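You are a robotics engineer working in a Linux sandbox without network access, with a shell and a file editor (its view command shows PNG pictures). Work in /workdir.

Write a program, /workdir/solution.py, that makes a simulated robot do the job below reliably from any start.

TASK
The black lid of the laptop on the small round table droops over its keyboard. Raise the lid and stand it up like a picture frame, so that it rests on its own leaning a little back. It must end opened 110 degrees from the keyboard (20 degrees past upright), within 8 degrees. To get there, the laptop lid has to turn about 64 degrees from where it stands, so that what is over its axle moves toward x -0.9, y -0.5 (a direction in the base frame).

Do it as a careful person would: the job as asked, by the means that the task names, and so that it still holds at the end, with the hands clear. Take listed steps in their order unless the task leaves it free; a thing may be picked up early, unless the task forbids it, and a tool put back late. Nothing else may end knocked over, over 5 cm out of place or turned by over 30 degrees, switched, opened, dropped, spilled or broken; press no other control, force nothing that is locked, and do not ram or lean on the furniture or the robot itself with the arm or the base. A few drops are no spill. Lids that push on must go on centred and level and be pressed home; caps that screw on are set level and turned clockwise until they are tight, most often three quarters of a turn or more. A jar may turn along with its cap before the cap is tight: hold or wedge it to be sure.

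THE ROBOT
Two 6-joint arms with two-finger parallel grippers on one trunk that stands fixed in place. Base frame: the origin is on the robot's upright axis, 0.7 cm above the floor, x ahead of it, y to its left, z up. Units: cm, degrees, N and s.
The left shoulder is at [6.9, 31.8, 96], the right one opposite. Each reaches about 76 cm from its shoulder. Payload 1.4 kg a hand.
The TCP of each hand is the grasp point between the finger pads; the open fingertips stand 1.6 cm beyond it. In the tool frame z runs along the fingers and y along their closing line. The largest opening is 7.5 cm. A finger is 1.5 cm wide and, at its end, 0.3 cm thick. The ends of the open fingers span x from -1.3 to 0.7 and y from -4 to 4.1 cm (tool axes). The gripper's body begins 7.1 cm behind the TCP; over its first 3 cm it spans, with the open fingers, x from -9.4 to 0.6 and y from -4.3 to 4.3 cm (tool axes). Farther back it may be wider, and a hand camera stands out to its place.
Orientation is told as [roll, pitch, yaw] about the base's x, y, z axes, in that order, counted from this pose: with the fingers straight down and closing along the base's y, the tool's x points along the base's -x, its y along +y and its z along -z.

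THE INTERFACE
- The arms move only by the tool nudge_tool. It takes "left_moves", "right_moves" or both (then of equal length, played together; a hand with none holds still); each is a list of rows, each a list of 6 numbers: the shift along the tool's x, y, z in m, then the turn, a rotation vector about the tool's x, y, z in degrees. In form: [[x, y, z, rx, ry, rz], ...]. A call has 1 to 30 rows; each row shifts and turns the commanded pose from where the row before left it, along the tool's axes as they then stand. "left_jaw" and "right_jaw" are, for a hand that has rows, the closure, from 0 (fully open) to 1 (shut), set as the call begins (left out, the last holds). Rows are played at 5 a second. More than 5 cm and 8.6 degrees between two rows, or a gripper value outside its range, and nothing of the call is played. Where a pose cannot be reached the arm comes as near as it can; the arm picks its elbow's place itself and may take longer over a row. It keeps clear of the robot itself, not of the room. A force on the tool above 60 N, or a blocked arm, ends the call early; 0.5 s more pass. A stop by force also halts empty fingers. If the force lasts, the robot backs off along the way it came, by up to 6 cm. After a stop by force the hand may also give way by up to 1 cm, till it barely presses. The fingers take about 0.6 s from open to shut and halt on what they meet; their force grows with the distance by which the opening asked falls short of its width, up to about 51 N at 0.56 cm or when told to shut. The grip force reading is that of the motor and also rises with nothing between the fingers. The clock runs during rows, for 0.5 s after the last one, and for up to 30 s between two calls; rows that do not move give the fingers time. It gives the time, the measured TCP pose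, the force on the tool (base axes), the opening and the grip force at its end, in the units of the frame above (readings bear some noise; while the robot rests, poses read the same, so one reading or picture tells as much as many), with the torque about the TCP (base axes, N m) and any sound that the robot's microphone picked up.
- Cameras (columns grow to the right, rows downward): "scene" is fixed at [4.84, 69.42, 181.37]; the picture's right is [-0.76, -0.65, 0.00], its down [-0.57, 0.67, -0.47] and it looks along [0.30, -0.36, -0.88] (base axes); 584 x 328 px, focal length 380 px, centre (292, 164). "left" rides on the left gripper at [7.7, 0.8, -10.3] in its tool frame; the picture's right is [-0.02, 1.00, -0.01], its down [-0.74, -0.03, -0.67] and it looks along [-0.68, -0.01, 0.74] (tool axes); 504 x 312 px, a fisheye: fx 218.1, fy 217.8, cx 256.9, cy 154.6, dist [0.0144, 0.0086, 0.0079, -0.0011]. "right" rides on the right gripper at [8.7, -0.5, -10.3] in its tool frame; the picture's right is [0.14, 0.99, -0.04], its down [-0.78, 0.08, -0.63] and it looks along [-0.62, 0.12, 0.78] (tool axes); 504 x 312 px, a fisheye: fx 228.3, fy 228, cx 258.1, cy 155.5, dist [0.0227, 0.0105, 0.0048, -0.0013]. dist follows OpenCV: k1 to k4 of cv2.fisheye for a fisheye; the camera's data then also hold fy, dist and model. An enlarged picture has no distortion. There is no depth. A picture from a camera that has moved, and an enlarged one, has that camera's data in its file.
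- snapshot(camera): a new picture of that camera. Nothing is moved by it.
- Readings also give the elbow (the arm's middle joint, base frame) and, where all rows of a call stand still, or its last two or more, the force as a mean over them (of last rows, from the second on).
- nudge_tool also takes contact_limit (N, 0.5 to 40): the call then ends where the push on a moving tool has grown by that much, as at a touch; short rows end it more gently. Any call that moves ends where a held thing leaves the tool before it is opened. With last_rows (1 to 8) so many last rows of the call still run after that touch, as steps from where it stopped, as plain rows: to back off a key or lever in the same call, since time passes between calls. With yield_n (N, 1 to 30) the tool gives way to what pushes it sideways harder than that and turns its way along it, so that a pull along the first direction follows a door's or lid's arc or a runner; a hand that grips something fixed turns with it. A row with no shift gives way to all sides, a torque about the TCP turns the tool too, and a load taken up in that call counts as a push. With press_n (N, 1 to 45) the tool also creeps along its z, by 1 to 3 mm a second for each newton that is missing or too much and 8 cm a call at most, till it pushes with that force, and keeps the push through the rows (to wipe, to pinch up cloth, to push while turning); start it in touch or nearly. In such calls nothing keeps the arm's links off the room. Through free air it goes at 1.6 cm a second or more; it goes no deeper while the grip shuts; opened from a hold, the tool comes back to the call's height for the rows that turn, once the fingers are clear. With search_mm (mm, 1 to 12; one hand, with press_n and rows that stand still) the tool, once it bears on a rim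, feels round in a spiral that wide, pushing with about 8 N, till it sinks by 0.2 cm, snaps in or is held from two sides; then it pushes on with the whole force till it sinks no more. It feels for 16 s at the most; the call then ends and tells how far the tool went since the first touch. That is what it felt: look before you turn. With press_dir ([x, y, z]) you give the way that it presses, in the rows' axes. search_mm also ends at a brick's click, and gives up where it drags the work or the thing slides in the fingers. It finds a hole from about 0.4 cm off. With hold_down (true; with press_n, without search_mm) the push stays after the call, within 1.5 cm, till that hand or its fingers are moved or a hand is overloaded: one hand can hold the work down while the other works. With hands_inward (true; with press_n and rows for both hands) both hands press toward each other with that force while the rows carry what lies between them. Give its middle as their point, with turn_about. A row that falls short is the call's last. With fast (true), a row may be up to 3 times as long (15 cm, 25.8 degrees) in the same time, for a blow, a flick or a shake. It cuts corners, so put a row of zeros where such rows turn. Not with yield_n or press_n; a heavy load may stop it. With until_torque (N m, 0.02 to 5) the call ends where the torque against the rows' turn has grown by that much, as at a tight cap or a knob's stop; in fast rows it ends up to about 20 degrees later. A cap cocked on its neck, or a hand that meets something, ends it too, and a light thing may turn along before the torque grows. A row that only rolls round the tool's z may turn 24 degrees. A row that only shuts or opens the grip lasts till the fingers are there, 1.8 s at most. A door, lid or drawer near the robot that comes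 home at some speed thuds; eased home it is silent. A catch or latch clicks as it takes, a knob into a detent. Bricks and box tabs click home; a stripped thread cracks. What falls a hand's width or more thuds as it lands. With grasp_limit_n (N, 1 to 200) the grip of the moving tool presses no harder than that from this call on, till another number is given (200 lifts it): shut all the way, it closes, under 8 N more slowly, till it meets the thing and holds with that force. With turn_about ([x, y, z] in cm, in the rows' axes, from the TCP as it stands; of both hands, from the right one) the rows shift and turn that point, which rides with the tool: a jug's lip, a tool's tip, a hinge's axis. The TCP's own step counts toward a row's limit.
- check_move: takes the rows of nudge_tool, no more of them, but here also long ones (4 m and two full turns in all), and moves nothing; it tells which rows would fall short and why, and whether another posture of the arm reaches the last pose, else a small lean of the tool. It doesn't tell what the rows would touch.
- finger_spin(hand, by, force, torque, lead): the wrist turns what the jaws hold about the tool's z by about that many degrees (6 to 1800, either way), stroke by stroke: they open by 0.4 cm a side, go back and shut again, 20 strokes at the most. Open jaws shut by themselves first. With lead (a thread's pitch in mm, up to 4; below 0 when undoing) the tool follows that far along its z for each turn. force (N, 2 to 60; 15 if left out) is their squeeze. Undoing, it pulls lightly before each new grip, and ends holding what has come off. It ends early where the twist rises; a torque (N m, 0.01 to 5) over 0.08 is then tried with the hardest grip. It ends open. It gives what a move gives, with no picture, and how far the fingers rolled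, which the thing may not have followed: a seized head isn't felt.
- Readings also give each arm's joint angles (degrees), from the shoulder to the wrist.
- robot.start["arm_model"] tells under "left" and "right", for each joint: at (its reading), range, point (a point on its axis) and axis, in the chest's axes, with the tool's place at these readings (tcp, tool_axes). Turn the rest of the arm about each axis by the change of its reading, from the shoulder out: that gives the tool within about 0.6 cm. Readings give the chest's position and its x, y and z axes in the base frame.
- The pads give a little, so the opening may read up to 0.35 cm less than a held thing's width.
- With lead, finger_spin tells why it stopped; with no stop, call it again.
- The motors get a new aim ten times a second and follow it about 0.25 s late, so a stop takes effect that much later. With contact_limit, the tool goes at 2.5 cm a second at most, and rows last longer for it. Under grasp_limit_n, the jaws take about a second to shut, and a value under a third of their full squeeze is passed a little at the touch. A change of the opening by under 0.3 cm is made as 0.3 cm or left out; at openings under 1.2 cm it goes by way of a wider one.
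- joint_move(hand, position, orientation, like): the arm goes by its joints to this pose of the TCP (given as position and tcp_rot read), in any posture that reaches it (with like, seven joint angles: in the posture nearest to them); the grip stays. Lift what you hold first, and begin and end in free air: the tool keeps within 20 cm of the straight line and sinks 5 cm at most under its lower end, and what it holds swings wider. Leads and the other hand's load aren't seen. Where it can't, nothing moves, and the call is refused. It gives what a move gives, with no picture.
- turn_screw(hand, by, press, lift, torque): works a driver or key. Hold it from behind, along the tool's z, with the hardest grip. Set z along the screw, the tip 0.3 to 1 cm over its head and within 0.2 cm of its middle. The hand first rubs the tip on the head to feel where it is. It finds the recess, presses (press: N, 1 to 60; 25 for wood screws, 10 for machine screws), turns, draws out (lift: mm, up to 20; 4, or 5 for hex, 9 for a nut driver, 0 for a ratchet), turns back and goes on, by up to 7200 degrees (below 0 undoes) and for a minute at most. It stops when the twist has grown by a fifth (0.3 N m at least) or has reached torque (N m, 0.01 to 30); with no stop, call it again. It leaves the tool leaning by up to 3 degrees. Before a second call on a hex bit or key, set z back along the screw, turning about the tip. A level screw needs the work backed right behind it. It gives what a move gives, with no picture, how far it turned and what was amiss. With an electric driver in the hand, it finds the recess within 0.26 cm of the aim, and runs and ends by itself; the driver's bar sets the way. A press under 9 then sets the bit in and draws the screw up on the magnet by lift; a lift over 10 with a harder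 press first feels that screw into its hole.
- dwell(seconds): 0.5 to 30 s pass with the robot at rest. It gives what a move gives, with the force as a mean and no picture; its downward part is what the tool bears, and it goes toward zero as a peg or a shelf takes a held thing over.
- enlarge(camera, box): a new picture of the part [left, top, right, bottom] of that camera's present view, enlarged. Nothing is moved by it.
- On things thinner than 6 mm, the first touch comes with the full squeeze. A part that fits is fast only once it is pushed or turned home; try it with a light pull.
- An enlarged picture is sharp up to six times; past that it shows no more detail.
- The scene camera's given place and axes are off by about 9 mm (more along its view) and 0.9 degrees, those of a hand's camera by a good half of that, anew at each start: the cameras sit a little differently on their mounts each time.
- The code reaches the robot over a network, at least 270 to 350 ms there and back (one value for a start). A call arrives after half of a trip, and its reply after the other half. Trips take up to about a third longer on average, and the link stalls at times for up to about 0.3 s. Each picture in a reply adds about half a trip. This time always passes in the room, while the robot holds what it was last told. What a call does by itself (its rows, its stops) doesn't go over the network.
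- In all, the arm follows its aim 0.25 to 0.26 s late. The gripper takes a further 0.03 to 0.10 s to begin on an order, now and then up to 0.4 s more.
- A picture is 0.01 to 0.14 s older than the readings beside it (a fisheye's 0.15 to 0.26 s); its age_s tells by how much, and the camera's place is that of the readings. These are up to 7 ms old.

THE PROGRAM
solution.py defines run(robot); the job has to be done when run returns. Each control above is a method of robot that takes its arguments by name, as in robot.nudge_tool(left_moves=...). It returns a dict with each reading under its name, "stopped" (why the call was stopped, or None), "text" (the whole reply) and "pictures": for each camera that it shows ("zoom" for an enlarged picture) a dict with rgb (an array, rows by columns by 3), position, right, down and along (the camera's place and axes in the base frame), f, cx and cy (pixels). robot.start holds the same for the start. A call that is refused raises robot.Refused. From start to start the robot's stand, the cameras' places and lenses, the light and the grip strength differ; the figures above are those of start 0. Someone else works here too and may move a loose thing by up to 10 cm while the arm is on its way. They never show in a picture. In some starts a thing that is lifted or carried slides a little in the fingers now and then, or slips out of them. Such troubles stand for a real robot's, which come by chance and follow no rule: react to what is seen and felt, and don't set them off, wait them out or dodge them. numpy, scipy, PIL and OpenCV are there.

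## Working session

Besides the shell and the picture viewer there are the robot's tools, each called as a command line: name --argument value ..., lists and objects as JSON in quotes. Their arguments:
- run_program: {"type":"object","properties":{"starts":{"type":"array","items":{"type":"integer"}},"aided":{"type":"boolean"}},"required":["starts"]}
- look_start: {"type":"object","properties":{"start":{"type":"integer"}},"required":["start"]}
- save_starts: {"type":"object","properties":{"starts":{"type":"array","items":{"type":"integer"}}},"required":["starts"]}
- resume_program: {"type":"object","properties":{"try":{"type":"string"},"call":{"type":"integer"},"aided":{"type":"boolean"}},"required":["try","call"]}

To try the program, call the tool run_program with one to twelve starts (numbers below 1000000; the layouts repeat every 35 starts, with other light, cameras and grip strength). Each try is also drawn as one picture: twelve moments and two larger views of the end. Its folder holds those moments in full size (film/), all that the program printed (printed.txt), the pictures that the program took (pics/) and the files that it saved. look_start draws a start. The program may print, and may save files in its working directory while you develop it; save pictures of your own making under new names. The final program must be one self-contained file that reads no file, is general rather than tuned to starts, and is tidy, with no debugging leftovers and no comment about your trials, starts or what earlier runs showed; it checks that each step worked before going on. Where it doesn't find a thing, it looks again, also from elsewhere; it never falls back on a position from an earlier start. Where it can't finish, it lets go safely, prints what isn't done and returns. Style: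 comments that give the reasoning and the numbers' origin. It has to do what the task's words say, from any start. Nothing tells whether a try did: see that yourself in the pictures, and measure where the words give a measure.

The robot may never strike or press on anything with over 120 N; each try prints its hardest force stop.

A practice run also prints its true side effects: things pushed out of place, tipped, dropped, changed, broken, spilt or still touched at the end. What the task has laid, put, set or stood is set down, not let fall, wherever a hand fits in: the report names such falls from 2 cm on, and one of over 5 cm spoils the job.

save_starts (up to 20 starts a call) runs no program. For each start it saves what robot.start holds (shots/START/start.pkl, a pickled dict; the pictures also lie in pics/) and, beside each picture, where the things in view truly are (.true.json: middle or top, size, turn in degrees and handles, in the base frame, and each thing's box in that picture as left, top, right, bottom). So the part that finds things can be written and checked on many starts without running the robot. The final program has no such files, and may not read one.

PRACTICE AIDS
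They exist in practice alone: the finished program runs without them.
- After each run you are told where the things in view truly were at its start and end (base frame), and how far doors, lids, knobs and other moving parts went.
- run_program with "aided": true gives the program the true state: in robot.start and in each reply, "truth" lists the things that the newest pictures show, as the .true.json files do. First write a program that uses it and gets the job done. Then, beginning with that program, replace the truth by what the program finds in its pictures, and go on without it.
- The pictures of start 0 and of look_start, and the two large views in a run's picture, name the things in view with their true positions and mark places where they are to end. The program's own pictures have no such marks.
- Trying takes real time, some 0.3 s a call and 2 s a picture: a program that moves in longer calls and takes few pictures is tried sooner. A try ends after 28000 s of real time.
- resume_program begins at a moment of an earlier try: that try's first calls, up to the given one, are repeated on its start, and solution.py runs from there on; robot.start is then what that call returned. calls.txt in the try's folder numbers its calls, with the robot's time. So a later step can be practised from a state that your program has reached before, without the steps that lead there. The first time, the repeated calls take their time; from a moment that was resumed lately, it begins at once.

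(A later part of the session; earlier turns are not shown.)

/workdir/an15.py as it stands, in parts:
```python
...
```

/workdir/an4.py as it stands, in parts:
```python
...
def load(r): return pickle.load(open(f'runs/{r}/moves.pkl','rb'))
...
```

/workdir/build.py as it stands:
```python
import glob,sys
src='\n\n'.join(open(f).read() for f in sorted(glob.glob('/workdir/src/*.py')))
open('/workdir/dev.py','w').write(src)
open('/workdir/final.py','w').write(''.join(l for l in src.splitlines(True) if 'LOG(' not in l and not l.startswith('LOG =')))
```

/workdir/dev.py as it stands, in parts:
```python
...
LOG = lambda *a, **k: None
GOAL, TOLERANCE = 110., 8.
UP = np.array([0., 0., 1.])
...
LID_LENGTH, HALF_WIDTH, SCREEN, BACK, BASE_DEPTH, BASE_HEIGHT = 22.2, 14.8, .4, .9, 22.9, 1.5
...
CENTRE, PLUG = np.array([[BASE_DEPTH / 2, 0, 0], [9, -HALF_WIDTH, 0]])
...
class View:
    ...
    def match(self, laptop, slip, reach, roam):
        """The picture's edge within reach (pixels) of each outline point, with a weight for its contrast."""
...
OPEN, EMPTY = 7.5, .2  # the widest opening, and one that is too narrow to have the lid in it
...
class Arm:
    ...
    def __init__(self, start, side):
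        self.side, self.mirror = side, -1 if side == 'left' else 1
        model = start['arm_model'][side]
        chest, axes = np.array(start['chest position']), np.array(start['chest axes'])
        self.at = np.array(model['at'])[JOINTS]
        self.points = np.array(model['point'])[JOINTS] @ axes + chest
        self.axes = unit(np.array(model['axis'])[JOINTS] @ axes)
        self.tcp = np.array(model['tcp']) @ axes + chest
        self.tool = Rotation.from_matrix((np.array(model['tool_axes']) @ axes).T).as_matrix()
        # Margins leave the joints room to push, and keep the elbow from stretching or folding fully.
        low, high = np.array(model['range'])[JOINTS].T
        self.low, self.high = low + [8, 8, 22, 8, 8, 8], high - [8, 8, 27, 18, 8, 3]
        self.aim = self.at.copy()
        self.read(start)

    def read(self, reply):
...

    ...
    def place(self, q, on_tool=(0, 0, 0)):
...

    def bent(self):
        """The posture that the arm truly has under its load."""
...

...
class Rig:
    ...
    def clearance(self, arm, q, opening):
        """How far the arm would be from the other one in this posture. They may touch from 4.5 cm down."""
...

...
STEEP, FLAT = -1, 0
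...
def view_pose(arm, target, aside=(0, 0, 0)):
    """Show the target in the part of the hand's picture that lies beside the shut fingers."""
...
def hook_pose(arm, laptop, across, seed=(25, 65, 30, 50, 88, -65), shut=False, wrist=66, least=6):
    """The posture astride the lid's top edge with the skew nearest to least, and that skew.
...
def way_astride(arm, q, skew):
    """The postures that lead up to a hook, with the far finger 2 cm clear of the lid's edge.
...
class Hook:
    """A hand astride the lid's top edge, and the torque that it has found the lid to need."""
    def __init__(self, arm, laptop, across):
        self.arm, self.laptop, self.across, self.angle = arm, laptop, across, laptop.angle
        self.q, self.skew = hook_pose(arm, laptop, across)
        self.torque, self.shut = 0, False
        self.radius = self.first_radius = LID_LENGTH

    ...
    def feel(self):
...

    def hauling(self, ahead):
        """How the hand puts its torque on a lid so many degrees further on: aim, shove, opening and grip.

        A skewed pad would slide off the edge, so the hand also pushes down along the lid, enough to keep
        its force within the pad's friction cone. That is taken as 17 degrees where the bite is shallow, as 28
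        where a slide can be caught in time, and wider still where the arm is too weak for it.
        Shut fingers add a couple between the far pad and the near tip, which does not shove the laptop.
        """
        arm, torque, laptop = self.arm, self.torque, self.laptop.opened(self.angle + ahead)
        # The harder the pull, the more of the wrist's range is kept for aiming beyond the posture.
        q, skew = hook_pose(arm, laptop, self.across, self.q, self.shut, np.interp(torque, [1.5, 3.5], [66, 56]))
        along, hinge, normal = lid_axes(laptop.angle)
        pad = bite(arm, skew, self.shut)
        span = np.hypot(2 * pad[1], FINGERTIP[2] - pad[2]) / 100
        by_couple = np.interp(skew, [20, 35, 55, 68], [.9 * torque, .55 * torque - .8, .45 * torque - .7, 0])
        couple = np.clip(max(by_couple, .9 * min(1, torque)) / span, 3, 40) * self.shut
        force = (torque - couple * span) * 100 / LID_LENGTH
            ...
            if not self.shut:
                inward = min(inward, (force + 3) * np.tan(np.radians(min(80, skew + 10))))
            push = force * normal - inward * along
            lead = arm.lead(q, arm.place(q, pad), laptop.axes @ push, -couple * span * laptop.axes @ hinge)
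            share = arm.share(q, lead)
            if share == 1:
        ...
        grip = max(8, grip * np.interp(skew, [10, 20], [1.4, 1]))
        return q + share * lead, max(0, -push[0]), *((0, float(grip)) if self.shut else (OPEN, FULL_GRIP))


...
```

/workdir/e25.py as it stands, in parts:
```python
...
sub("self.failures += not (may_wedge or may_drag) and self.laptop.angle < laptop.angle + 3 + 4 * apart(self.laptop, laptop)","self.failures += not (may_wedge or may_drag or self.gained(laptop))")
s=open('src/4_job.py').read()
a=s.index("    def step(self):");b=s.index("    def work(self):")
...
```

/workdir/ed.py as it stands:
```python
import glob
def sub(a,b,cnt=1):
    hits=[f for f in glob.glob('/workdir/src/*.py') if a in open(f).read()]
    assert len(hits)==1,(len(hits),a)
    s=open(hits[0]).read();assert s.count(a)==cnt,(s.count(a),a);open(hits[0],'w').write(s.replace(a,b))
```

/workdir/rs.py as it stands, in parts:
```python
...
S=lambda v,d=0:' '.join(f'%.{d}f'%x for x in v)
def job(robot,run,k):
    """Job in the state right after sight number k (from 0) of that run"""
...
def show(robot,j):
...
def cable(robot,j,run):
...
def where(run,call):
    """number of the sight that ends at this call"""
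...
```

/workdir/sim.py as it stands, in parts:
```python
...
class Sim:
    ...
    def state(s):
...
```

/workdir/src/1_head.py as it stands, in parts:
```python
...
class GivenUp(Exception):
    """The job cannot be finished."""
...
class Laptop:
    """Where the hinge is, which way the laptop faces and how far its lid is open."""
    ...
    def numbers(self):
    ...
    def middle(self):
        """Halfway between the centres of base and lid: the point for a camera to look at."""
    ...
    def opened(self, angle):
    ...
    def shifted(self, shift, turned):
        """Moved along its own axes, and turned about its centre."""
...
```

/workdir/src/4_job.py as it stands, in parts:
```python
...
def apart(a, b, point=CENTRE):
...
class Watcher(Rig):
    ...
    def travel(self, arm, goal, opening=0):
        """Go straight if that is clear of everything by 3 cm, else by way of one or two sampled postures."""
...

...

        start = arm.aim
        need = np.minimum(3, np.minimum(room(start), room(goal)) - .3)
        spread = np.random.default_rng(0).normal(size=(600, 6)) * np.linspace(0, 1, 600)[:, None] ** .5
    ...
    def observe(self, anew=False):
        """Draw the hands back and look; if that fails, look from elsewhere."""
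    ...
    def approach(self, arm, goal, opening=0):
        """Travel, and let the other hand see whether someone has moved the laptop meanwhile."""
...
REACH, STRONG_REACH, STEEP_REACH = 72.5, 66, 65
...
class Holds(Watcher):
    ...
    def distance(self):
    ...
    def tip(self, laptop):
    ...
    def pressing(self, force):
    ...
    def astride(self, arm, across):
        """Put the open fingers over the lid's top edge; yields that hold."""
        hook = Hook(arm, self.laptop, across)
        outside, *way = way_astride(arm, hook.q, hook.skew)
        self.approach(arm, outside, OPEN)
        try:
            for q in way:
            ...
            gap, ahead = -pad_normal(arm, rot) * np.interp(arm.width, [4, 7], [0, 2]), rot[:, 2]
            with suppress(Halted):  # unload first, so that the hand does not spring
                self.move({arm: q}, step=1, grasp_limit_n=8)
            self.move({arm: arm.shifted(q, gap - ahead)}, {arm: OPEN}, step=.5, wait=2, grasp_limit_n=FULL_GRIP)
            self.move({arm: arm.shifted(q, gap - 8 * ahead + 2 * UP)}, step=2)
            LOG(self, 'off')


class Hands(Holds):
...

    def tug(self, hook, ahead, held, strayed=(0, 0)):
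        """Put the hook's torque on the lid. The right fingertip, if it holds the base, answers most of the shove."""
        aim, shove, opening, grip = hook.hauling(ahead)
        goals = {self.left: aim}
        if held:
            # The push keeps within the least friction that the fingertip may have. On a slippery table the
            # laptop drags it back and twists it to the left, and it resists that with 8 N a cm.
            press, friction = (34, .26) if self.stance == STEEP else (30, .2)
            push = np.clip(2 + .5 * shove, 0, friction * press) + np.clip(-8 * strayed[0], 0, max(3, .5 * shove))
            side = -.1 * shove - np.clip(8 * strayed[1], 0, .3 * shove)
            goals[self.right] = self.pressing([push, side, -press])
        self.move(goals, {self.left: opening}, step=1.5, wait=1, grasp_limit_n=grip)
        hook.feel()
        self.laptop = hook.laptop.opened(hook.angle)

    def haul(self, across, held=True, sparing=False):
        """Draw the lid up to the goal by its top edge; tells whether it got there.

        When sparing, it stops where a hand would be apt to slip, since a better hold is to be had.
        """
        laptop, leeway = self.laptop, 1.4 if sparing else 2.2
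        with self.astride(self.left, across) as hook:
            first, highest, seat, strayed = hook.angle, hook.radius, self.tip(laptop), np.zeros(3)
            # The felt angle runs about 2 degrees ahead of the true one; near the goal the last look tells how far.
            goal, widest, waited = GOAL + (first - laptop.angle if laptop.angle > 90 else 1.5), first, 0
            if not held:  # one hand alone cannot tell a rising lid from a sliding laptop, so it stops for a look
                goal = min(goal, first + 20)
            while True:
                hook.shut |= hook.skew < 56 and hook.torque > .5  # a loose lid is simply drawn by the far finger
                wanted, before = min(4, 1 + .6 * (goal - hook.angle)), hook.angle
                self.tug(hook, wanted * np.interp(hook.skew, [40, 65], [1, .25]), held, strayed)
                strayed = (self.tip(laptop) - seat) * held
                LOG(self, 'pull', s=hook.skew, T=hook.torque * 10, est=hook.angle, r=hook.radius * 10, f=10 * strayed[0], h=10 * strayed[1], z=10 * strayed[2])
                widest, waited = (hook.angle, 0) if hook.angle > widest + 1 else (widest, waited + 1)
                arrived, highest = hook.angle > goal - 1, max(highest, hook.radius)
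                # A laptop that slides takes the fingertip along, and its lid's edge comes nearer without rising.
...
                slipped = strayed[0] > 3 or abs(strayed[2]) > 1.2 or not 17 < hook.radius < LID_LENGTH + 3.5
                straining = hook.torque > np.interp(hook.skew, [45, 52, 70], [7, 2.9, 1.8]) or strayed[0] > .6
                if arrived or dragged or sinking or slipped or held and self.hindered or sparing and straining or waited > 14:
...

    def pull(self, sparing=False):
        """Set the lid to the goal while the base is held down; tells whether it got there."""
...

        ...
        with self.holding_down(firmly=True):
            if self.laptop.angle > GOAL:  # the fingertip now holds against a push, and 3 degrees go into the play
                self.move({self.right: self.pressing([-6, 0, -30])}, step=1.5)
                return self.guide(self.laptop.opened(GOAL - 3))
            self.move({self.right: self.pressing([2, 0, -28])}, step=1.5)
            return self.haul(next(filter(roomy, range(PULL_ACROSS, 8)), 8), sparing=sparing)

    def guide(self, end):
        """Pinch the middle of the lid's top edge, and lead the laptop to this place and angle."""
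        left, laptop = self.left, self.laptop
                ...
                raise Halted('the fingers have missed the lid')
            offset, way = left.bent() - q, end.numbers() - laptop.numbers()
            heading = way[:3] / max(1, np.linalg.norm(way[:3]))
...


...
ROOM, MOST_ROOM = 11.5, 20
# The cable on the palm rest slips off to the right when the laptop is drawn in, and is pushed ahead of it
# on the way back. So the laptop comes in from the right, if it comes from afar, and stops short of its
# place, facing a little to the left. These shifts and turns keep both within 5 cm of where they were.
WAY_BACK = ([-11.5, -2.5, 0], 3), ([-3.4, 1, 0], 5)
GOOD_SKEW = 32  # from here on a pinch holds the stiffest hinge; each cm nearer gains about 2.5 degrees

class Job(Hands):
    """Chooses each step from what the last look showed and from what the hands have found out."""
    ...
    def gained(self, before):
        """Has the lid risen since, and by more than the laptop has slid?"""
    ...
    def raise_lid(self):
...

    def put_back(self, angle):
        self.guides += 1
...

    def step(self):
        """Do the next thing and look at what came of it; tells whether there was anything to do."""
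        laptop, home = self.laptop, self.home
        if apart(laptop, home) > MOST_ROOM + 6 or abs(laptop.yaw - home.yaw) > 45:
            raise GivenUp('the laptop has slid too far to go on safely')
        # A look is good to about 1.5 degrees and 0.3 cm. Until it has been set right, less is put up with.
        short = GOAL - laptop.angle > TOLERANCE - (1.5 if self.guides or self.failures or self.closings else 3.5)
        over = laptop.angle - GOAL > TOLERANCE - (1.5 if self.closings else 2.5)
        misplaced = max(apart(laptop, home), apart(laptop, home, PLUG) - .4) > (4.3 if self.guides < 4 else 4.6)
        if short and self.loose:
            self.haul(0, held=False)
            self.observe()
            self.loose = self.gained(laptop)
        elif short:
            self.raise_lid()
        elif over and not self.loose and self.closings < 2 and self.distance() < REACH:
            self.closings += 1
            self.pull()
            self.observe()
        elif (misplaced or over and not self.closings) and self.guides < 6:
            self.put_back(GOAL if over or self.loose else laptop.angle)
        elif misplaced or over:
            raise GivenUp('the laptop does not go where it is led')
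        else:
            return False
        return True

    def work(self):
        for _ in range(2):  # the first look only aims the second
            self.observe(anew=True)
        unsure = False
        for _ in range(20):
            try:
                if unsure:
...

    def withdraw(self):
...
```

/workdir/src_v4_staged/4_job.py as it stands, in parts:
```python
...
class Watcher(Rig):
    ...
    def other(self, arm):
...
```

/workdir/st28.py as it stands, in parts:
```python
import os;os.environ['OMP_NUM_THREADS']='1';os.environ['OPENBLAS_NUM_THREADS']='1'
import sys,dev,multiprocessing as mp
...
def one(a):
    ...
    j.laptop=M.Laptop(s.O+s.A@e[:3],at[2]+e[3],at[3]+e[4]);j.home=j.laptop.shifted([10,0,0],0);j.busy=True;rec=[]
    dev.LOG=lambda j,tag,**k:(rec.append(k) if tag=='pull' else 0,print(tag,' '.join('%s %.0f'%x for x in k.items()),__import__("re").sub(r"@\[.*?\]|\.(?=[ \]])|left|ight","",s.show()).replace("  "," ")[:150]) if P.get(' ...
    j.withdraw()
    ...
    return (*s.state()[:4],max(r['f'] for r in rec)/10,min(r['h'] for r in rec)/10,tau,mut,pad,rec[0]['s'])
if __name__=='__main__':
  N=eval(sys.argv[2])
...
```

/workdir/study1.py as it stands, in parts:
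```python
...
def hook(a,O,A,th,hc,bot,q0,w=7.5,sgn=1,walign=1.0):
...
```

View /workdir/runs/060_start105/film.png

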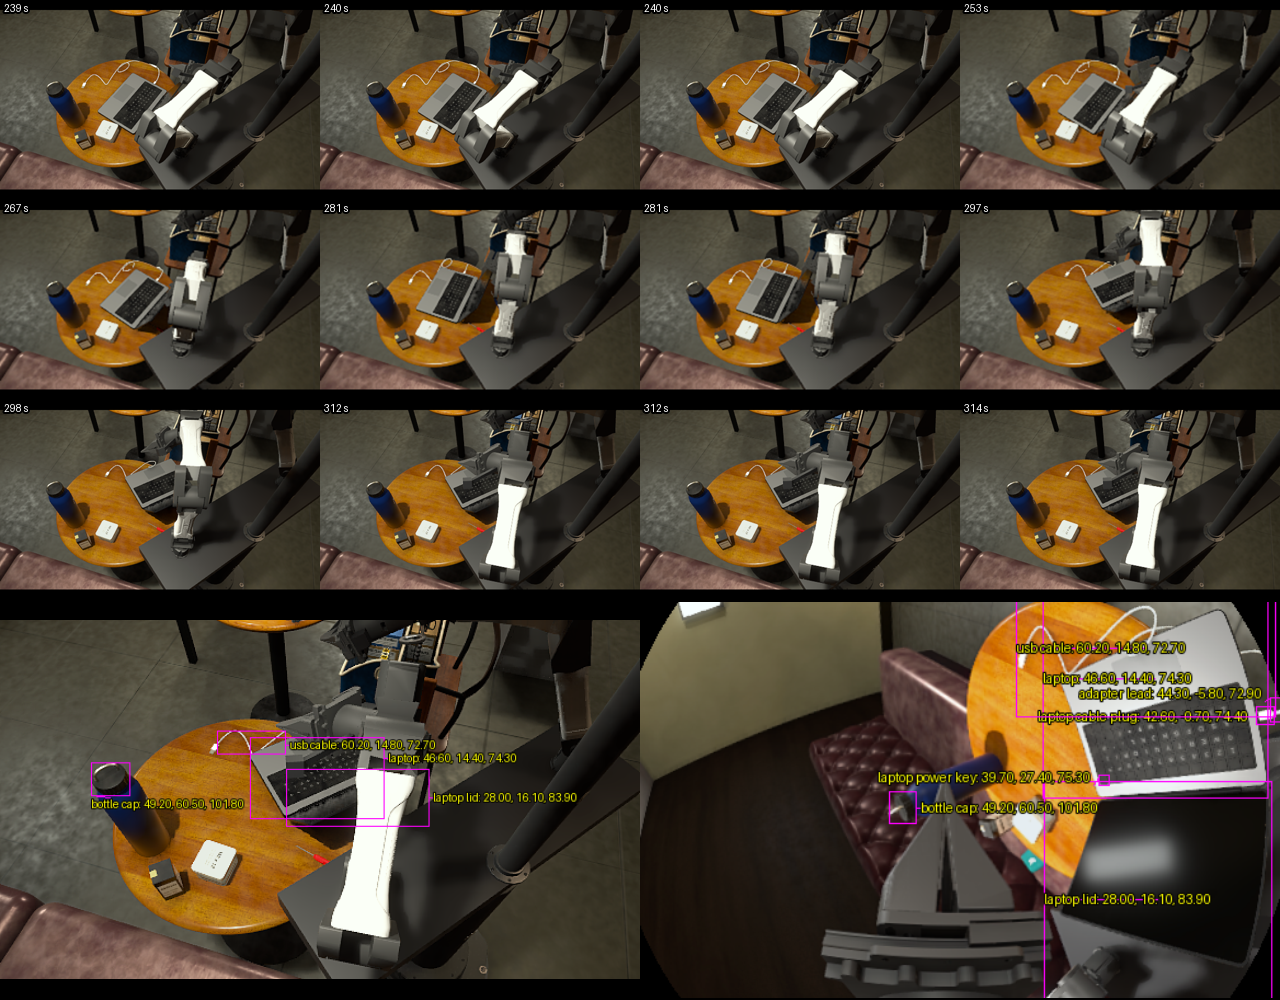

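```bash
cd /workdir; cat > solution.py <<'EOF'
import sys,os,re; sys.path.insert(0,'/workdir')
import rs,dev,numpy as np
def run(robot):
    class Spy:
        def __getattr__(s,n): return getattr(robot,n)
        def nudge_tool(s,**kw):
            r=robot.nudge_tool(**kw)
            for l in r['text'].splitlines():
                if not re.match(r'(time|left_|right_|chest|(left|right) joints allow)',l): print('  >>',l[:200])
            return r
    run='055_start105';j=rs.job(Spy(),run,rs.where(run,134));print(rs.show(robot,j),rs.cable(robot,j,run));j.withdraw();j.busy=True
    old=dev.Rig.move
    def move(s,g,*a,**k):
        old(s,g,*a,**k)
        if s.left in g: print(rs.S(s.left.aim),'|',rs.S(s.left.joints-s.left.aim),s.left.width)
    dev.Rig.move=move
    j.guide(j.home.shifted([-11,0,0],12).opened(j.laptop.angle));print(rs.show(robot,j));j.withdraw();print(rs.show(robot,j))
EOF
```

```text
(no output)
```

resume_program --try "055_start105" --call 134 --aided true

```text
start 105: the program crashed; ended at 284 s after 28 calls; force stops 0; side effects: laptop was pushed out of place; laptop lid is still touched; picture: runs/061_start105/film.png
truly, at the start (base frame, cm): laptop lid middle [54.3, 36.7, 83.3], turned to 46.4 degrees (shut 0.0, open 130.0); parts carton middle [35.3, 61.0, 78.2], turned 170.0 degrees; parts box lid middle [34.1, 50.2, 78.0], turned 127.0 degrees; small parts box middle [34.1, 50.2, 75.7], turned 127.0 degrees; water bottle middle [49.2, 60.5, 86.9], turned 95.0 degrees; bottle cap middle [49.2, 60.5, 101.8], turned 95.0 degrees; small screwdriver middle [23.1, 29.1, 74.0], turned -65.0 degrees; supplies carton middle [66.2, -37.1, 60.9], turned 131.0 degrees
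truly, at the end (base frame, cm): laptop lid middle [35.8, 21.4, 84.6], turned to 116.4 degrees (shut 0.0, open 130.0); small screwdriver middle [31.9, 13.1, 74.0], turned 79.0 degrees; small screwdriver middle [23.0, 29.1, 74.0], turned -65.0 degrees; laptop power key middle [35.7, 36.6, 74.9], slid to -0.0 (shut 0.0, open 0.1); laptop middle [49.4, 31.4, 74.1], turned -144.0 degrees; laptop cable plug middle [56.5, 17.4, 74.1], turned -144.0 degrees; parts box lid middle [34.1, 50.2, 78.0], turned 127.0 degrees; adapter lead middle [60.6, 12.8, 73.1]; small parts box middle [34.1, 50.2, 75.7], turned 127.0 degrees; usb adapter middle [64.7, 11.8, 68.2], turned 21.0 degrees; usb cable middle [68.3, 25.9, 72.2]
truly, parts that move: laptop lid turns from 0 (shut) to 130 (open) degrees: 46.4 at the start, 46.4 to 116.4 on the way, 116.4 at the end; laptop power key slides from 0 (shut) to 1 (open) mm: -0 at the start, -0 to -0 on the way, -0 at the end
3.7 -0.2 plug at 24.4 4.4 -1.1 104
65 -36 126 70 133 -35 | -0 -0 -0 -0 0 -1 7.51
60 -33 127 70 115 -12 | -0 -0 -0 0 0 -1 7.51
54 -18 133 63 117 -12 | 0 -0 -1 0 -0 0 7.51
50 -16 139 53 116 -17 | 0 -0 -0 0 0 0 7.51
56 -16 141 55 113 -10 | -0 -1 -0 -0 2 0 7.51
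46 -20 138 52 114 -23 | 1 1 1 1 0 1 2.99
46 -20 138 52 114 -23 | 0 0 0 1 -2 2 0.49
43 -16 134 46 116 -24 | 0 1 1 4 -4 1 0.49
42 -11 131 46 115 -21 | 0 1 2 3 -4 -1 0.49
40 -6 126 47 115 -18 | 0 1 2 2 -3 -2 0.49
39 -2 122 48 115 -15 | 0 1 2 2 -3 -3 0.49
37 3 117 49 116 -12 | 0 0 2 2 -3 -3 0.49
  >> left hand out of reach, approached as far as the arm can: row 3 (row 3: the arm would meet the other arm; short by 0.5 cm and 1.0 degrees)
37 6 113 50 116 -10 | 0 0 2 1 -3 -3 0.49
37 7 116 52 112 -13 | -0 0 -0 -0 0 -0 0.49
38 6 114 54 112 -12 | -0 1 1 -1 -0 -0 7.45
  >> left hand out of reach, approached as far as the arm can: row 3 (row 3: the arm would meet the other arm; short by 1.7 cm and 1.0 degrees)
  >> the left forearm leant on something, up to 7 N
40 3 110 61 113 -11 | -0 0 1 -0 -0 -0 7.45
116.4(-11.0 -2.0 0.7)8
  >> left hand out of reach, approached as far as the arm can: row 1 (row 1: the arm would meet the other arm; short by 2.3 cm and 6.0 degrees)
40 3 110 61 113 -11 | -0 0 1 -0 -1 -0 0.46
  >> left hand out of reach, approached as far as the arm can: row 1 (row 1: the arm would meet the other arm; short by 2.4 cm and 6.0 degrees)
40 3 110 61 113 -11 | -0 0 1 -0 -1 -0 0.46
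  >> left hand out of reach, approached as far as the arm can: row 1 (row 1: the arm would meet the other arm; short by 2.1 cm and 6.0 degrees)
40 3 110 61 113 -11 | -0 1 1 -0 -1 0 0.46
Traceback (most recent call last):
  File "solution.py", line 17, in run
    j.guide(j.home.shifted([-11,0,0],12).opened(j.laptop.angle));print(rs.show(robot,j));j.withdraw();print(rs.show(robot,j))
                                                                                         ~~~~~~~~~~^^
  File "/workdir/dev.py", line 1165, in withdraw
    self.travel(arm, view_pose(arm, self.laptop.middle()))
    ~~~~~~~~~~~^^^^^^^^^^^^^^^^^^^^^^^^^^^^^^^^^^^^^^^^^^^
  File "/workdir/dev.py", line 703, in travel
    raise Halted(f'the {arm.side} arm has not got where it was sent')
dev.Halted: the left arm has not got where it was sent
```

```bash
cd /workdir; cat > an25.py <<'EOF'
# least clearance between the arms while only one hand works
import pickle,sys,glob,numpy as np,dev
for d in sorted(glob.glob('runs/0[3-9]*_start*')):
    if d[5:]<sys.argv[1]: continue
    try: st,M=pickle.load(open(d+'/moves.pkl','rb'));log=[l or 'x' for l in open(d+'/log.txt').read().splitlines()]+['end']*5
    except Exception: continue
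    class R: start=st
    g=dev.Rig(R);o={}
    for m in M:
        if not m['calls']: continue
        r=m['calls'][-1][1];g.left.read(r);g.right.read(r)
        if max(g.right.place(g.right.joints)[2],g.left.place(g.left.joints)[2])<105: continue
        c=g.clearance(g.left,g.left.joints,g.left.width);k=log[m['line']].split()[0]
        if c<9: o[k]=min(o.get(k,99),round(float(c)))
    if o: print(d[5:8]+d[14:],*[f'{k[:4]}{v}' for k,v in o.items()],end=' | ')
EOF
python an25.py 047; python an15.py 055
```

```text
04745 sigh8 guid8 off9 | 04758 sigh8 guid9 off9 | 04770 sigh6 guid7 off5 | 04771 sigh6 | 04772 sigh8 | 04773 sigh4 | 04774 sigh9 guid9 off9 | 04775 sigh6 pinc9 guid9 | 04776 sigh7 | 04777 sigh4 guid8 off8 | 04778 sigh9 | 04779 sigh4 drag9 off9 stra8 pinc8 guid8 | 04970 sigh6 guid7 off6 | 04973 sigh7 | 04975 sigh7 | 04978 sigh9 | 04980 sigh4 | 04981 sigh5 | 04982 sigh3 | 04983 sigh6 | 04984 sigh7 | 04985 sigh6 | 04986 sigh8 pinc8 guid8 | 04989 sigh5 stra7 pinc7 guid7 off8 | 05190 x8 | 05198 sigh5 stra7 | 054100 sigh5 | 054101 sigh7 | 054103 sigh4 | 05486 sigh9 | 05487 sigh8 stra9 pinc8 guid8 | 05488 sigh3 | 05490 sigh8 | 05491 sigh6 stra9 pinc7 guid6 | 05492 sigh9 | 05495 sigh8 pinc9 guid9 off9 | 05497 sigh7 | 05498 sigh9 pinc8 guid8 | 055105 sigh5 guid8 off5 | 055106 sigh7 | 055108 sigh9 | 055109 sigh7 | 055112 pull6 sigh8 | 055113 sigh8 | 05587 sigh8 stra9 pinc8 guid8 | 05591 sigh8 guid9 | 05597 sigh7 stra9 pinc8 guid8 | 05598 sigh7 stra8 pinc7 guid7 | 055_start105 the left forearm leant on something, up to # N 2 calls 125-126 sight max 12.0
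055_start112 heard: thud 1 calls 73-73 pull max 0.0
055_start113 heard: thud 1 calls 609-609 guide max 0.0
```

```bash
cd /workdir; cat > e26.py <<'EOF'
from ed import sub
# room for one-handed work, and a release that is finished later
sub("""        hook = Hook(arm, self.laptop, across)
        outside, *way = way_astride(arm, hook.q, hook.skew)
        self.approach(arm, outside, OPEN)
""","""        hook, other, alone = Hook(arm, self.laptop, across), self.other(arm), not self.busy
        outside, *way = way_astride(arm, hook.q, hook.skew)
        self.approach(arm, outside, OPEN)
        if alone:  # the other hand has looked on, and now makes room
            self.travel(other, view_pose(other, self.laptop.middle(), [0, 12 * arm.mirror, 0]))
""")
sub("""            self.move({arm: arm.shifted(q, gap - 8 * ahead + 2 * UP)}, step=2)
""","""            self.move({arm: arm.way_off}, step=2)
""")
sub("""            with suppress(Halted):  # unload first, so that the hand does not spring
""","""            arm.way_off = arm.shifted(q, gap - 8 * ahead + 2 * UP)
            with suppress(Halted):  # unload first, so that the hand does not spring
""")
sub("""        self.aim = self.at.copy()
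""","""        self.aim, self.way_off = self.at.copy(), None
""")
sub("""        start = arm.aim
        need =""","""        way_off, arm.way_off = arm.way_off, None
        if way_off is not None and way_off is not arm.aim:  # the hand was stopped while it let go of the lid
            self.move({arm: way_off}, {arm: OPEN}, step=1)
        start = arm.aim
        need =""")
# closing through haul
sub('''        self.torque, self.shut = 0, False
''','''        self.sense = 1 if laptop.angle < GOAL else -1  # to open the lid further, or to bring it back
        self.torque, self.shut = 0, self.sense < 0
''')
sub("push = force * normal - inward * along","push = self.sense * force * normal - inward * along")
sub("laptop.axes @ push, -couple * span * laptop.axes @ hinge)","laptop.axes @ push, -self.sense * couple * span * laptop.axes @ hinge)")
sub("max(0, -push[0]), *(","max(0, -self.sense * push[0]), *(")
s=open('src/4_job.py').read()
a=s.index("    def tug(self");b=s.index("    def pull(self")
s=s[:a]+'''    def tug(self, hook, ahead, held, strayed=(0, 0)):
        """Put the hook's torque on the lid. The right fingertip, if it holds the base, answers most of the shove."""
        aim, shove, opening, grip = hook.hauling(hook.sense * ahead)
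        goals = {self.left: aim}
        if held:
            # The push keeps within the least friction that the fingertip may have. On a slippery table the
            # laptop drags it along and twists it aside, and it resists that with 8 N a cm.
            press, friction = (34, .26) if self.stance == STEEP else (30, .2)
            push = min(2 + .5 * shove, friction * press) + np.clip(-8 * strayed[0], 0, max(3, .5 * shove))
            side = -.1 * shove - np.clip(8 * strayed[1], 0, .3 * shove)
            goals[self.right] = self.pressing([hook.sense * push, hook.sense * side, -press])
        self.move(goals, {self.left: opening}, step=1.5, wait=1, grasp_limit_n=grip)
        hook.feel()
        self.laptop = hook.laptop.opened(hook.angle)

    def haul(self, across, held=True, sparing=False):
        """Turn the lid to the goal by its top edge; tells whether it got there.

        When sparing, it stops where a hand would be apt to slip, since a better hold is to be had.
        """
        laptop, leeway = self.laptop, 1.4 if sparing else 2.2
        with self.astride(self.left, across) as hook:
            first, highest, seat, strayed = hook.angle, hook.radius, self.tip(laptop), np.zeros(3)
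            # The felt angle runs 1 to 2 degrees ahead of the true one; near the goal the last look tells how far.
            goal = GOAL + (first - laptop.angle if laptop.angle > 90 else 1.5)
            if not held:  # one hand alone cannot tell a rising lid from a sliding laptop, so it stops for a look
                goal = min(goal, first + 20)
            to_go = nearest = abs(goal - first)
            waited = 0
            while True:
                hook.shut |= hook.skew < 56 and hook.torque > .5  # a loose lid is simply drawn by the far finger
                wanted, before = min(4, 1 + .6 * to_go), to_go
                self.tug(hook, wanted * np.interp(hook.skew, [40, 65], [1, .25]), held, strayed)
                to_go, strayed = hook.sense * (goal - hook.angle), hook.sense * held * (self.tip(laptop) - seat)
                LOG(self, 'pull', s=hook.skew, T=hook.torque * 10, est=hook.angle, r=hook.radius * 10, f=10 * strayed[0], h=10 * strayed[1], z=10 * strayed[2])
                nearest, waited = (to_go, 0) if to_go < nearest - 1 else (nearest, waited + 1)
                highest = max(highest, hook.radius)
                # A laptop that slides takes the fingertip along, and its lid's edge comes nearer without rising.
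                dragged = np.hypot(min(0, strayed[0]), strayed[1]) > (5 if hook.angle > 90 else leeway)
                sinking = hook.angle < min(85, first + 20) and hook.radius < highest - leeway
                slipped = strayed[0] > 3 or abs(strayed[2]) > 1.2 or not 17 < hook.radius < LID_LENGTH + 3.5
                straining = hook.torque > np.interp(hook.skew, [45, 52, 70], [7, 2.9, 1.8]) or strayed[0] > .6
                if to_go < 1 or dragged or sinking or slipped or held and self.hindered or sparing and straining or waited > 14:
                    break
                # The arm gives 4 degrees to 1 N m, so this takes up two thirds of what the lid has lagged.
                change = np.clip(.16 * (.8 * wanted - before + to_go), -1, .55)
                hook.torque = np.clip(hook.torque + change, 0, 6.5 if held else 2)
            for share in (.6, .4):  # arms and grip ease off together, or the one that still pushes would run away
                hook.torque *= share
                self.tug(hook, min(0, hook.sense * (goal - hook.angle) - 1), held)
                LOG(self, 'ease', est=hook.angle)
        return to_go < 1

'''+s[b:]
a=s.index("    def put_back(self");b=s.index("    def work(self):")
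s=s[:a]+'''    def step(self):
        """Do the next thing and look at what came of it; tells whether there was anything to do."""
        laptop, home = self.laptop, self.home
        if apart(laptop, home) > MOST_ROOM + 6 or abs(laptop.yaw - home.yaw) > 45:
            raise GivenUp('the laptop has slid too far to go on safely')
        # A look is good to about 1.5 degrees and 0.3 cm. Until it has been set right, less is put up with.
        leeway = TOLERANCE - (1.5 if self.guides or self.failures or self.closings else 3)
        short, over = laptop.angle < GOAL - leeway, laptop.angle > GOAL + leeway
        misplaced = max(apart(laptop, home), apart(laptop, home, PLUG)) > (4.1 if self.guides < 2 else 4.6)
        if short and self.loose:
            self.haul(0, held=False)
            self.observe()
            self.loose = self.gained(laptop)
        elif short:
            self.raise_lid()
        elif over and self.closings < 3:
            self.closings += 1
            if self.distance() < REACH:
                self.pull()
            else:
                self.haul(0, held=False)
            self.observe()
        elif misplaced and self.guides < 5:
            self.guides += 1
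            self.guide(home.shifted(*BACK_TO))
            self.observe()
        elif misplaced or over:
            raise GivenUp('the laptop does not go where it is led')
        else:
            return False
        return True

'''+s[b:]
a=s.index("# The cable on the palm rest slips off to the right");b=s.index("GOOD_SKEW =")
s=s[:a]+'''# The cable on the palm rest slips off to the right when the laptop is drawn in, and is pushed ahead of it
# on the way back. Stopping this much short, and turned a little left, shares the shift between the two.
BACK_TO = [-3.2, 1, 0], 4
'''+s[b:]
open('src/4_job.py','w').write(s)
sub("""            if self.laptop.angle > GOAL:  # the fingertip now holds against a push, and 3 degrees go into the play
                self.move({self.right: self.pressing([-6, 0, -30])}, step=1.5)
                return self.guide(self.laptop.opened(GOAL - 3))
""","")
sub("lead the laptop to this place and angle.","lead the laptop to this place.")
sub("left.bent() - q, end.numbers() - laptop.numbers()","left.bent() - q, end.opened(laptop.angle).numbers() - laptop.numbers()")
EOF
PYTHONPATH=. python e26.py; python build.py; cat > st30.py <<'EOF'
import os;os.environ['OMP_NUM_THREADS']='1';os.environ['OPENBLAS_NUM_THREADS']='1'
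import sys,dev,multiprocessing as mp
from sim import *
def one(k):
    g=np.random.default_rng(k);M=dev
    at=[g.uniform(42,56),g.uniform(-7,4),g.uniform(-14,-3),g.uniform(115.5,121)];tau=g.uniform(.6,4.6);mut=.13*3**g.uniform();pad=g.uniform(.35,.9)
    s=Sim(1,tau=tau,mut=mut,mu=mut*1.2,pad=pad,seed=k,fr=g.uniform(.8,1.8),at=at)
    M.find_table=lambda p:np.r_[(s.O+s.A@[1,6,0])[:2],74]
    j=M.Job(s);e=g.normal(size=5)*[.5,.4,.45,.6,.6]+[.45,-.1,-.15,0,0]
    j.laptop=M.Laptop(s.O+s.A@e[:3],at[2]+e[3],at[3]+e[4]);j.home=j.laptop;j.busy=True;rec=[]
    dev.LOG=lambda j,tag,**k:(rec.append(k) if tag=='pull' else 0,print(tag,' '.join('%s %.0f'%x for x in k.items()),'w%.1f'%j.left.width,__import__("re").sub(r"@\[.*?\]|\.(?=[ \]])|left|ight","",s.show()).replace("  "," ")[:130]) if len(sys.argv)>2 else 0)
    j.withdraw()
    try: j.pull()
    except dev.Halted: pass
    return '%d t%.1f m%.2f %.0f>%.0f(%.0f %.0f)%.0f n%d'%(k,tau,mut,at[3],*s.state()[:4],len(rec))
if __name__=='__main__':
  with mp.Pool(2) as p: print(' | '.join(p.map(one,eval(sys.argv[1]))))
EOF
python st30.py "range(14)"
```

```text
0 t3.9 m0.35 116>113(1 0)-3 n23 | 1 t1.8 m0.21 121>112(0 0)-1 n28 | 2 t3.0 m0.29 116>113(0 0)-2 n31 | 3 t1.0 m0.21 119>116(-0 0)-0 n32 | 4 t3.0 m0.20 116>117(1 1)1 n33 | 5 t0.8 m0.20 117>130(0 0)-1 n15 | 6 t4.5 m0.26 118>115(1 0)-3 n17 | 7 t1.8 m0.34 117>116(0 0)-1 n32 | 8 t4.1 m0.20 120>110(0 0)-0 n15 | 9 t3.5 m0.36 120>121(-0 -0)-0 n5 | 10 t2.7 m0.15 116>120(2 1)-3 n38 | 11 t1.2 m0.36 116>130(0 0)0 n13 | 12 t2.0 m0.17 116>116(1 0)-1 n30 | 13 t0.9 m0.37 117>114(-0 0)-0 n43
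```

```bash
cd /workdir; python st30.py "[11]" v | head -12;  python st30.py "[7]" v | head -20
```

```text
seated st -1 f 140 h -120 z -1 w-0.0 th 115.7 d(0.0 0.0) yaw 0.0 tilt 0.0 rf1>base [ 0  2 -14]
straddled skew 3 est 121 r 209 w7.5 th 115.7 d(0.0 0.0) yaw 0.2 tilt 0.0 f0>lid [-1 -0 -1] rf1>base [ 1  2 -30]
pull s 6 T 0 est 123 r 211 f -0 h -0 z 0 w0.7 th 118.2 d(0.0 0.1) yaw 0.2 tilt 0.0 f0>lid [-6 1 -6] f1>lid [ 8 -1 2] rf1>base [ -4  2 -36]
pull s 6 T 6 est 125 r 211 f -0 h -0 z 0 w0.5 th 120.1 d(0.0 0.1) yaw 0.2 tilt 0.0 f0>lid [-16  1 -13] f1>lid [18 -0 7] rf1>base [ -5  2 -36]
pull s 6 T 11 est 127 r 211 f -0 h -0 z 0 w0.5 th 121.8 d(0.0 0.1) yaw 0.2 tilt 0.0 f0>lid [-32  1 -24] f1>lid [34 1 18] rf1>base [ -5  2 -36]
pull s 6 T 16 est 129 r 212 f -0 h -0 z 0 w0.5 th 123.3 d(0.0 0.1) yaw 0.2 tilt 0.0 f0>lid [-37  1 -28] f1>lid [38 1 22] rf1>base [ -5  2 -36]
pull s 6 T 22 est 130 r 212 f -0 h -0 z 0 w0.5 th 124.4 d(0.0 0.1) yaw 0.2 tilt 0.0 f0>lid [-36  0 -29] f1>lid [38 1 23] rf1>base [ -7  3 -36]
pull s 6 T 28 est 131 r 212 f 0 h -0 z 0 w0.5 th 125.2 d(0.0 0.1) yaw 0.2 tilt 0.0 f0>lid [-35  0 -29] f1>lid [39 1 23] rf1>base [ -8  3 -36]
pull s 6 T 33 est 131 r 212 f 0 h -0 z 0 w0.5 th 125.6 d(0.0 0.1) yaw 0.2 tilt 0.0 f0>lid [-33  0 -30] f1>lid [39 1 23] rf1>base [ -9  3 -36]
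pull s 6 T 38 est 131 r 212 f 0 h -0 z 0 w0.5 th 125.7 d(0.0 0.1) yaw 0.2 tilt 0.0 f0>lid [-33  1 -30] f1>lid [40 0 23] rf1>base [ -9  4 -35]
pull s 6 T 44 est 131 r 212 f 0 h -0 z 0 w0.5 th 125.7 d(0.0 0.1) yaw 0.2 tilt 0.0 f0>lid [-32  1 -30] f1>lid [41 0 23] rf1>base [ -9  4 -35]
pull s 6 T 49 est 131 r 212 f 0 h -0 z 0 w0.5 th 125.7 d(0.0 0.1) yaw 0.3 tilt 0.0 f0>lid [-31  0 -30] f1>lid [42 0 23] rf1>base [ -9  4 -35]
seated st -1 f 138 h -124 z -5 w0.0 th 116.7 d(-0.0 -0.0) yaw -0.0 tilt 0.0 rf1>base [ 1  2 -12]
straddled skew 2 est 118 r 211 w7.5 th 116.8 d(-0.0 0.0) yaw -0.0 tilt 0.0 f0>lid [-2 -0 -2] rf1>base [ 3  2 -29]
pull s 6 T 0 est 118 r 214 f 0 h 0 z -0 w0.7 th 116.8 d(-0.0 -0.0) yaw -0.0 tilt 0.0 f0>lid [-8 -0 -5] f1>lid [ 6 -1 3] rf1>base [ -1  3 -28]
pull s 6 T 5 est 119 r 214 f 0 h 0 z -0 w0.5 th 117.3 d(-0.0 -0.0) yaw -0.0 tilt 0.0 f0>lid [-17 -0 -12] f1>lid [15 -0 6] rf1>base [ -2  3 -28]
pull s 6 T 10 est 119 r 214 f 0 h 0 z -0 w0.5 th 117.3 d(-0.0 -0.0) yaw -0.0 tilt 0.0 f0>lid [-33  0 -21] f1>lid [32 -0 14] rf1>base [ -2  3 -28]
pull s 6 T 16 est 119 r 214 f 0 h 0 z -0 w0.5 th 117.4 d(-0.0 -0.0) yaw -0.1 tilt 0.0 f0>lid [-41 -0 -25] f1>lid [39 -0 17] rf1>base [ -2  3 -28]
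pull s 6 T 21 est 119 r 214 f 0 h 0 z -0 w0.5 th 117.3 d(-0.0 -0.0) yaw -0.1 tilt 0.0 f0>lid [-40 -0 -25] f1>lid [40 -0 18] rf1>base [ -2  3 -27]
pull s 6 T 26 est 119 r 214 f 0 h 0 z -0 w0.5 th 117.3 d(-0.0 -0.0) yaw -0.1 tilt 0.0 f0>lid [-39 -0 -24] f1>lid [41 -0 18] rf1>base [ -3  3 -27]
pull s 6 T 31 est 119 r 214 f 0 h 0 z -0 w0.5 th 117.3 d(-0.0 -0.0) yaw -0.1 tilt 0.0 f0>lid [-38 -0 -24] f1>lid [42 -0 18] rf1>base [ -4  3 -26]
pull s 6 T 36 est 119 r 214 f 0 h 0 z -0 w0.5 th 117.3 d(-0.0 -0.0) yaw -0.1 tilt 0.0 f0>lid [-36 -0 -24] f1>lid [44 -0 17] rf1>base [ -4  3 -25]
pull s 6 T 41 est 119 r 214 f 1 h 0 z -0 w0.5 th 117.3 d(-0.0 -0.0) yaw -0.1 tilt 0.0 f0>lid [-35 -0 -24] f1>lid [45 -0 17] rf1>base [ -4  4 -25]
pull s 6 T 46 est 119 r 214 f 1 h 0 z -0 w0.5 th 117.3 d(-0.0 -0.0) yaw -0.2 tilt 0.0 f0>lid [-34  0 -23] f1>lid [46 -0 17] rf1>base [ -4  4 -25]
pull s 6 T 51 est 119 r 214 f 1 h 0 z -0 w0.5 th 117.3 d(-0.0 -0.0) yaw -0.2 tilt 0.0 f0>lid [-33  0 -23] f1>lid [47 0 17] rf1>base [ -5  4 -26]
pull s 6 T 57 est 119 r 214 f 1 h 0 z -0 w0.5 th 117.2 d(-0.0 -0.0) yaw -0.3 tilt 0.0 f0>lid [-32  1 -24] f1>lid [48 0 16] rf1>base [ -5  4 -26]
pull s 6 T 61 est 118 r 213 f 0 h 0 z -0 w0.5 th 117.0 d(0.1 0.0) yaw -0.5 tilt 0.0 f0>lid [-31  1 -25] f1>lid [49 -0 15] rf1>base [ -5  4 -26]
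pull s 6 T 65 est 118 r 213 f -0 h -1 z -0 w0.5 th 116.6 d(0.2 0.1) yaw -0.9 tilt 0.0 f0>lid [-31  1 -24] f1>lid [49 -1 15] rf1>base [ -5  4 -25]
pull s 6 T 65 est 117 r 212 f -0 h -1 z -0 w0.5 th 115.9 d(0.3 0.1) yaw -1.0 tilt 0.0 f0>lid [-32  1 -23] f1>lid [50 -1 15] rf1>base [ -5  4 -25]
pull s 6 T 65 est 116 r 212 f -0 h -1 z -0 w0.5 th 115.1 d(0.3 0.1) yaw -1.1 tilt 0.0 f0>lid [-32  1 -23] f1>lid [50 -1 14] rf1>base [ -5  4 -24]
pull s 6 T 65 est 116 r 212 f -0 h -1 z -0 w0.5 th 114.6 d(0.3 0.1) yaw -1.1 tilt 0.0 f0>lid [-32  1 -22] f1>lid [50 -1 14] rf1>base [ -5  4 -25]
pull s 6 T 65 est 115 r 212 f -0 h -1 z -0 w0.5 th 114.3 d(0.3 0.1) yaw -1.1 tilt 0.0 f0>lid [-32  1 -22] f1>lid [50 -1 13] rf1>base [ -5  4 -25]Exception ignored on flushing sys.stdout:
BrokenPipeError: [Errno 32] Broken pipe
Exception ignored on flushing sys.stdout:
BrokenPipeError: [Errno 32] Broken pipe
```

```bash
cd /workdir; cat > e27.py <<'EOF'
from ed import sub
sub("""        q, skew = hook_pose(arm, laptop, self.across, self.q, self.shut, np.interp(torque, [1.5, 3.5], [66, 56]))
""","""        wrist = np.interp(torque, [1.5, 3.5], [66, 56])
        q, skew = hook_pose(arm, laptop, self.across, self.q, self.shut, wrist, 6 * self.sense)
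""")
EOF
PYTHONPATH=. python e27.py; python build.py; python st30.py "range(14)"; python st30.py "[7]" v | cut -c1-130 | tail -14
```

```text
0 t3.9 m0.35 116>112(0 -0)-1 n16 | 1 t1.8 m0.21 121>110(-0 -0)-0 n5 | 2 t3.0 m0.29 116>111(-0 -0)-0 n16 | 3 t1.0 m0.21 119>110(-0 -0)1 n20 | 4 t3.0 m0.20 116>116(2 0)0 n16 | 5 t0.8 m0.20 117>112(-0 0)-0 n20 | 6 t4.5 m0.26 118>112(0 0)-1 n15 | 7 t1.8 m0.34 117>111(-0 -0)-0 n6 | 8 t4.1 m0.20 120>110(0 0)-0 n12 | 9 t3.5 m0.36 120>118(-0 -0)-0 n5 | 10 t2.7 m0.15 116>117(2 1)-2 n31 | 11 t1.2 m0.36 116>111(0 0)0 n20 | 12 t2.0 m0.17 116>110(-0 -0)0 n4 | 13 t0.9 m0.37 117>112(-0 0)0 n5
seated st -1 f 138 h -124 z -5 w0.0 th 116.7 d(-0.0 -0.0) yaw -0.0 tilt 0.0 rf1>base [ 1  2 -12]
straddled skew 2 est 118 r 211 w7.5 th 116.8 d(-0.0 0.0) yaw -0.0 tilt 0.0 f0>lid [-2 -0 -2] rf1>base [ 3  2 -29]
pull s -4 T 0 est 118 r 215 f 0 h 0 z -0 w1.0 th 116.9 d(-0.0 -0.0) yaw -0.0 tilt 0.0 f0>lid [-6 -1 -5] f1>lid [8 0 3] rf1>base [ 
pull s -5 T 4 est 117 r 214 f 0 h 0 z -0 w1.2 th 116.9 d(-0.0 -0.0) yaw -0.0 tilt 0.0 f0>lid [-9 -0 -7] f1>lid [13 -0 3] rf1>base 
pull s -6 T 8 est 117 r 214 f 0 h 0 z -0 w1.3 th 116.9 d(-0.0 -0.0) yaw -0.0 tilt 0.0 f0>lid [-24 -0 -10] f1>lid [28 -1 8] rf1>bas
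pull s -6 T 13 est 116 r 214 f 0 h 0 z -0 w1.2 th 116.1 d(-0.0 -0.0) yaw -0.1 tilt 0.0 f0>lid [-40 -1 -16] f1>lid [43 0 13] rf1>ba
pull s -5 T 17 est 115 r 215 f 0 h 0 z -0 w1.0 th 115.0 d(-0.0 -0.0) yaw -0.1 tilt 0.0 f0>lid [-48 -1 -14] f1>lid [52 -0 8] rf1>ba
pull s -4 T 20 est 112 r 215 f 0 h 0 z -0 w0.5 th 110.7 d(-0.0 -0.0) yaw -0.1 tilt 0.0 f0>lid [-41 -0 -17] f1>lid [45 -0 12] rf1>b
ease est 112 w0.5 th 110.7 d(-0.0 -0.0) yaw -0.1 tilt 0.0 f0>lid [-39  0 -16] f1>lid [41 -2 12] rf1>base [ -2  3 -28]
ease est 112 w0.6 th 110.7 d(-0.0 -0.0) yaw -0.1 tilt 0.0 f0>lid [-15 -0 -8] f1>lid [16 -0 3] rf1>base [ -2  3 -28]
off  w7.5 th 110.7 d(-0.0 -0.0) yaw -0.2 tilt 0.0 rf1>base [ -2  3 -28]
7 t1.8 m0.34 117>111(-0 -0)-0 n6
```

```bash
cd /workdir; sed -i 's/self.closings < 3/self.closings < 2/' src/4_job.py; python build.py; python try2.py "[R(n,9) for n in (0,7,1,4)]+[R(0,7,lo=.3,hi=.9),R(9,7,lo=.3,hi=.9)]"; cp wrap.py solution.py
```

```text
ok 0,9 t4.2 p0.51 m0.36 |L+0 46(-4 -0)1|L-0 47(-11 -1)0|L-0 47(-17 -2)1|P 88(-18 -1)5|P 109(-18 -1)5|G 108(-2 1)5| tilt 6 Llink3>Rplate:15 
ok 7,9 t3.4 p0.68 m0.3 |L+0 46(-4 -0)0|L-0 46(-12 -1)0|L-0 47(-19 -1)1|P 105(-20 -1)3|G 105(-3 0)4| tilt 1  
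ok 1,9 t2.8 p0.81 m0.44 |W 63(-0 -0)-0|D+0 63(-7 -1)6|P 70(-7 -1)6|D-4 70(-11 -2)7|P 112(-11 -2)8|G 112(-3 1)5|G 112(-3 2)4| tilt 5 lid>small parts box:4 
ok 4,9 t1.8 p0.55 m0.15 |W 66(-1 0)-2|P 112(-1 0)-2| tilt 0  
ok 0,7 t0.68 p0.84 m0.46 |L+0 48(-3 -0)-1|L+0 59(-8 -1)-2|L+1 80(-8 -1)-2|H 100(-8 -1)-2|H 111(-8 -1)-2|G 113(-3 1)4| tilt 0  
ok 9,7 t0.7 p0.38 m0.34 |L+0 71(-1 -0)-2|L+1 90(-1 -0)-3|H 109(-1 -0)-3| tilt 0  
```

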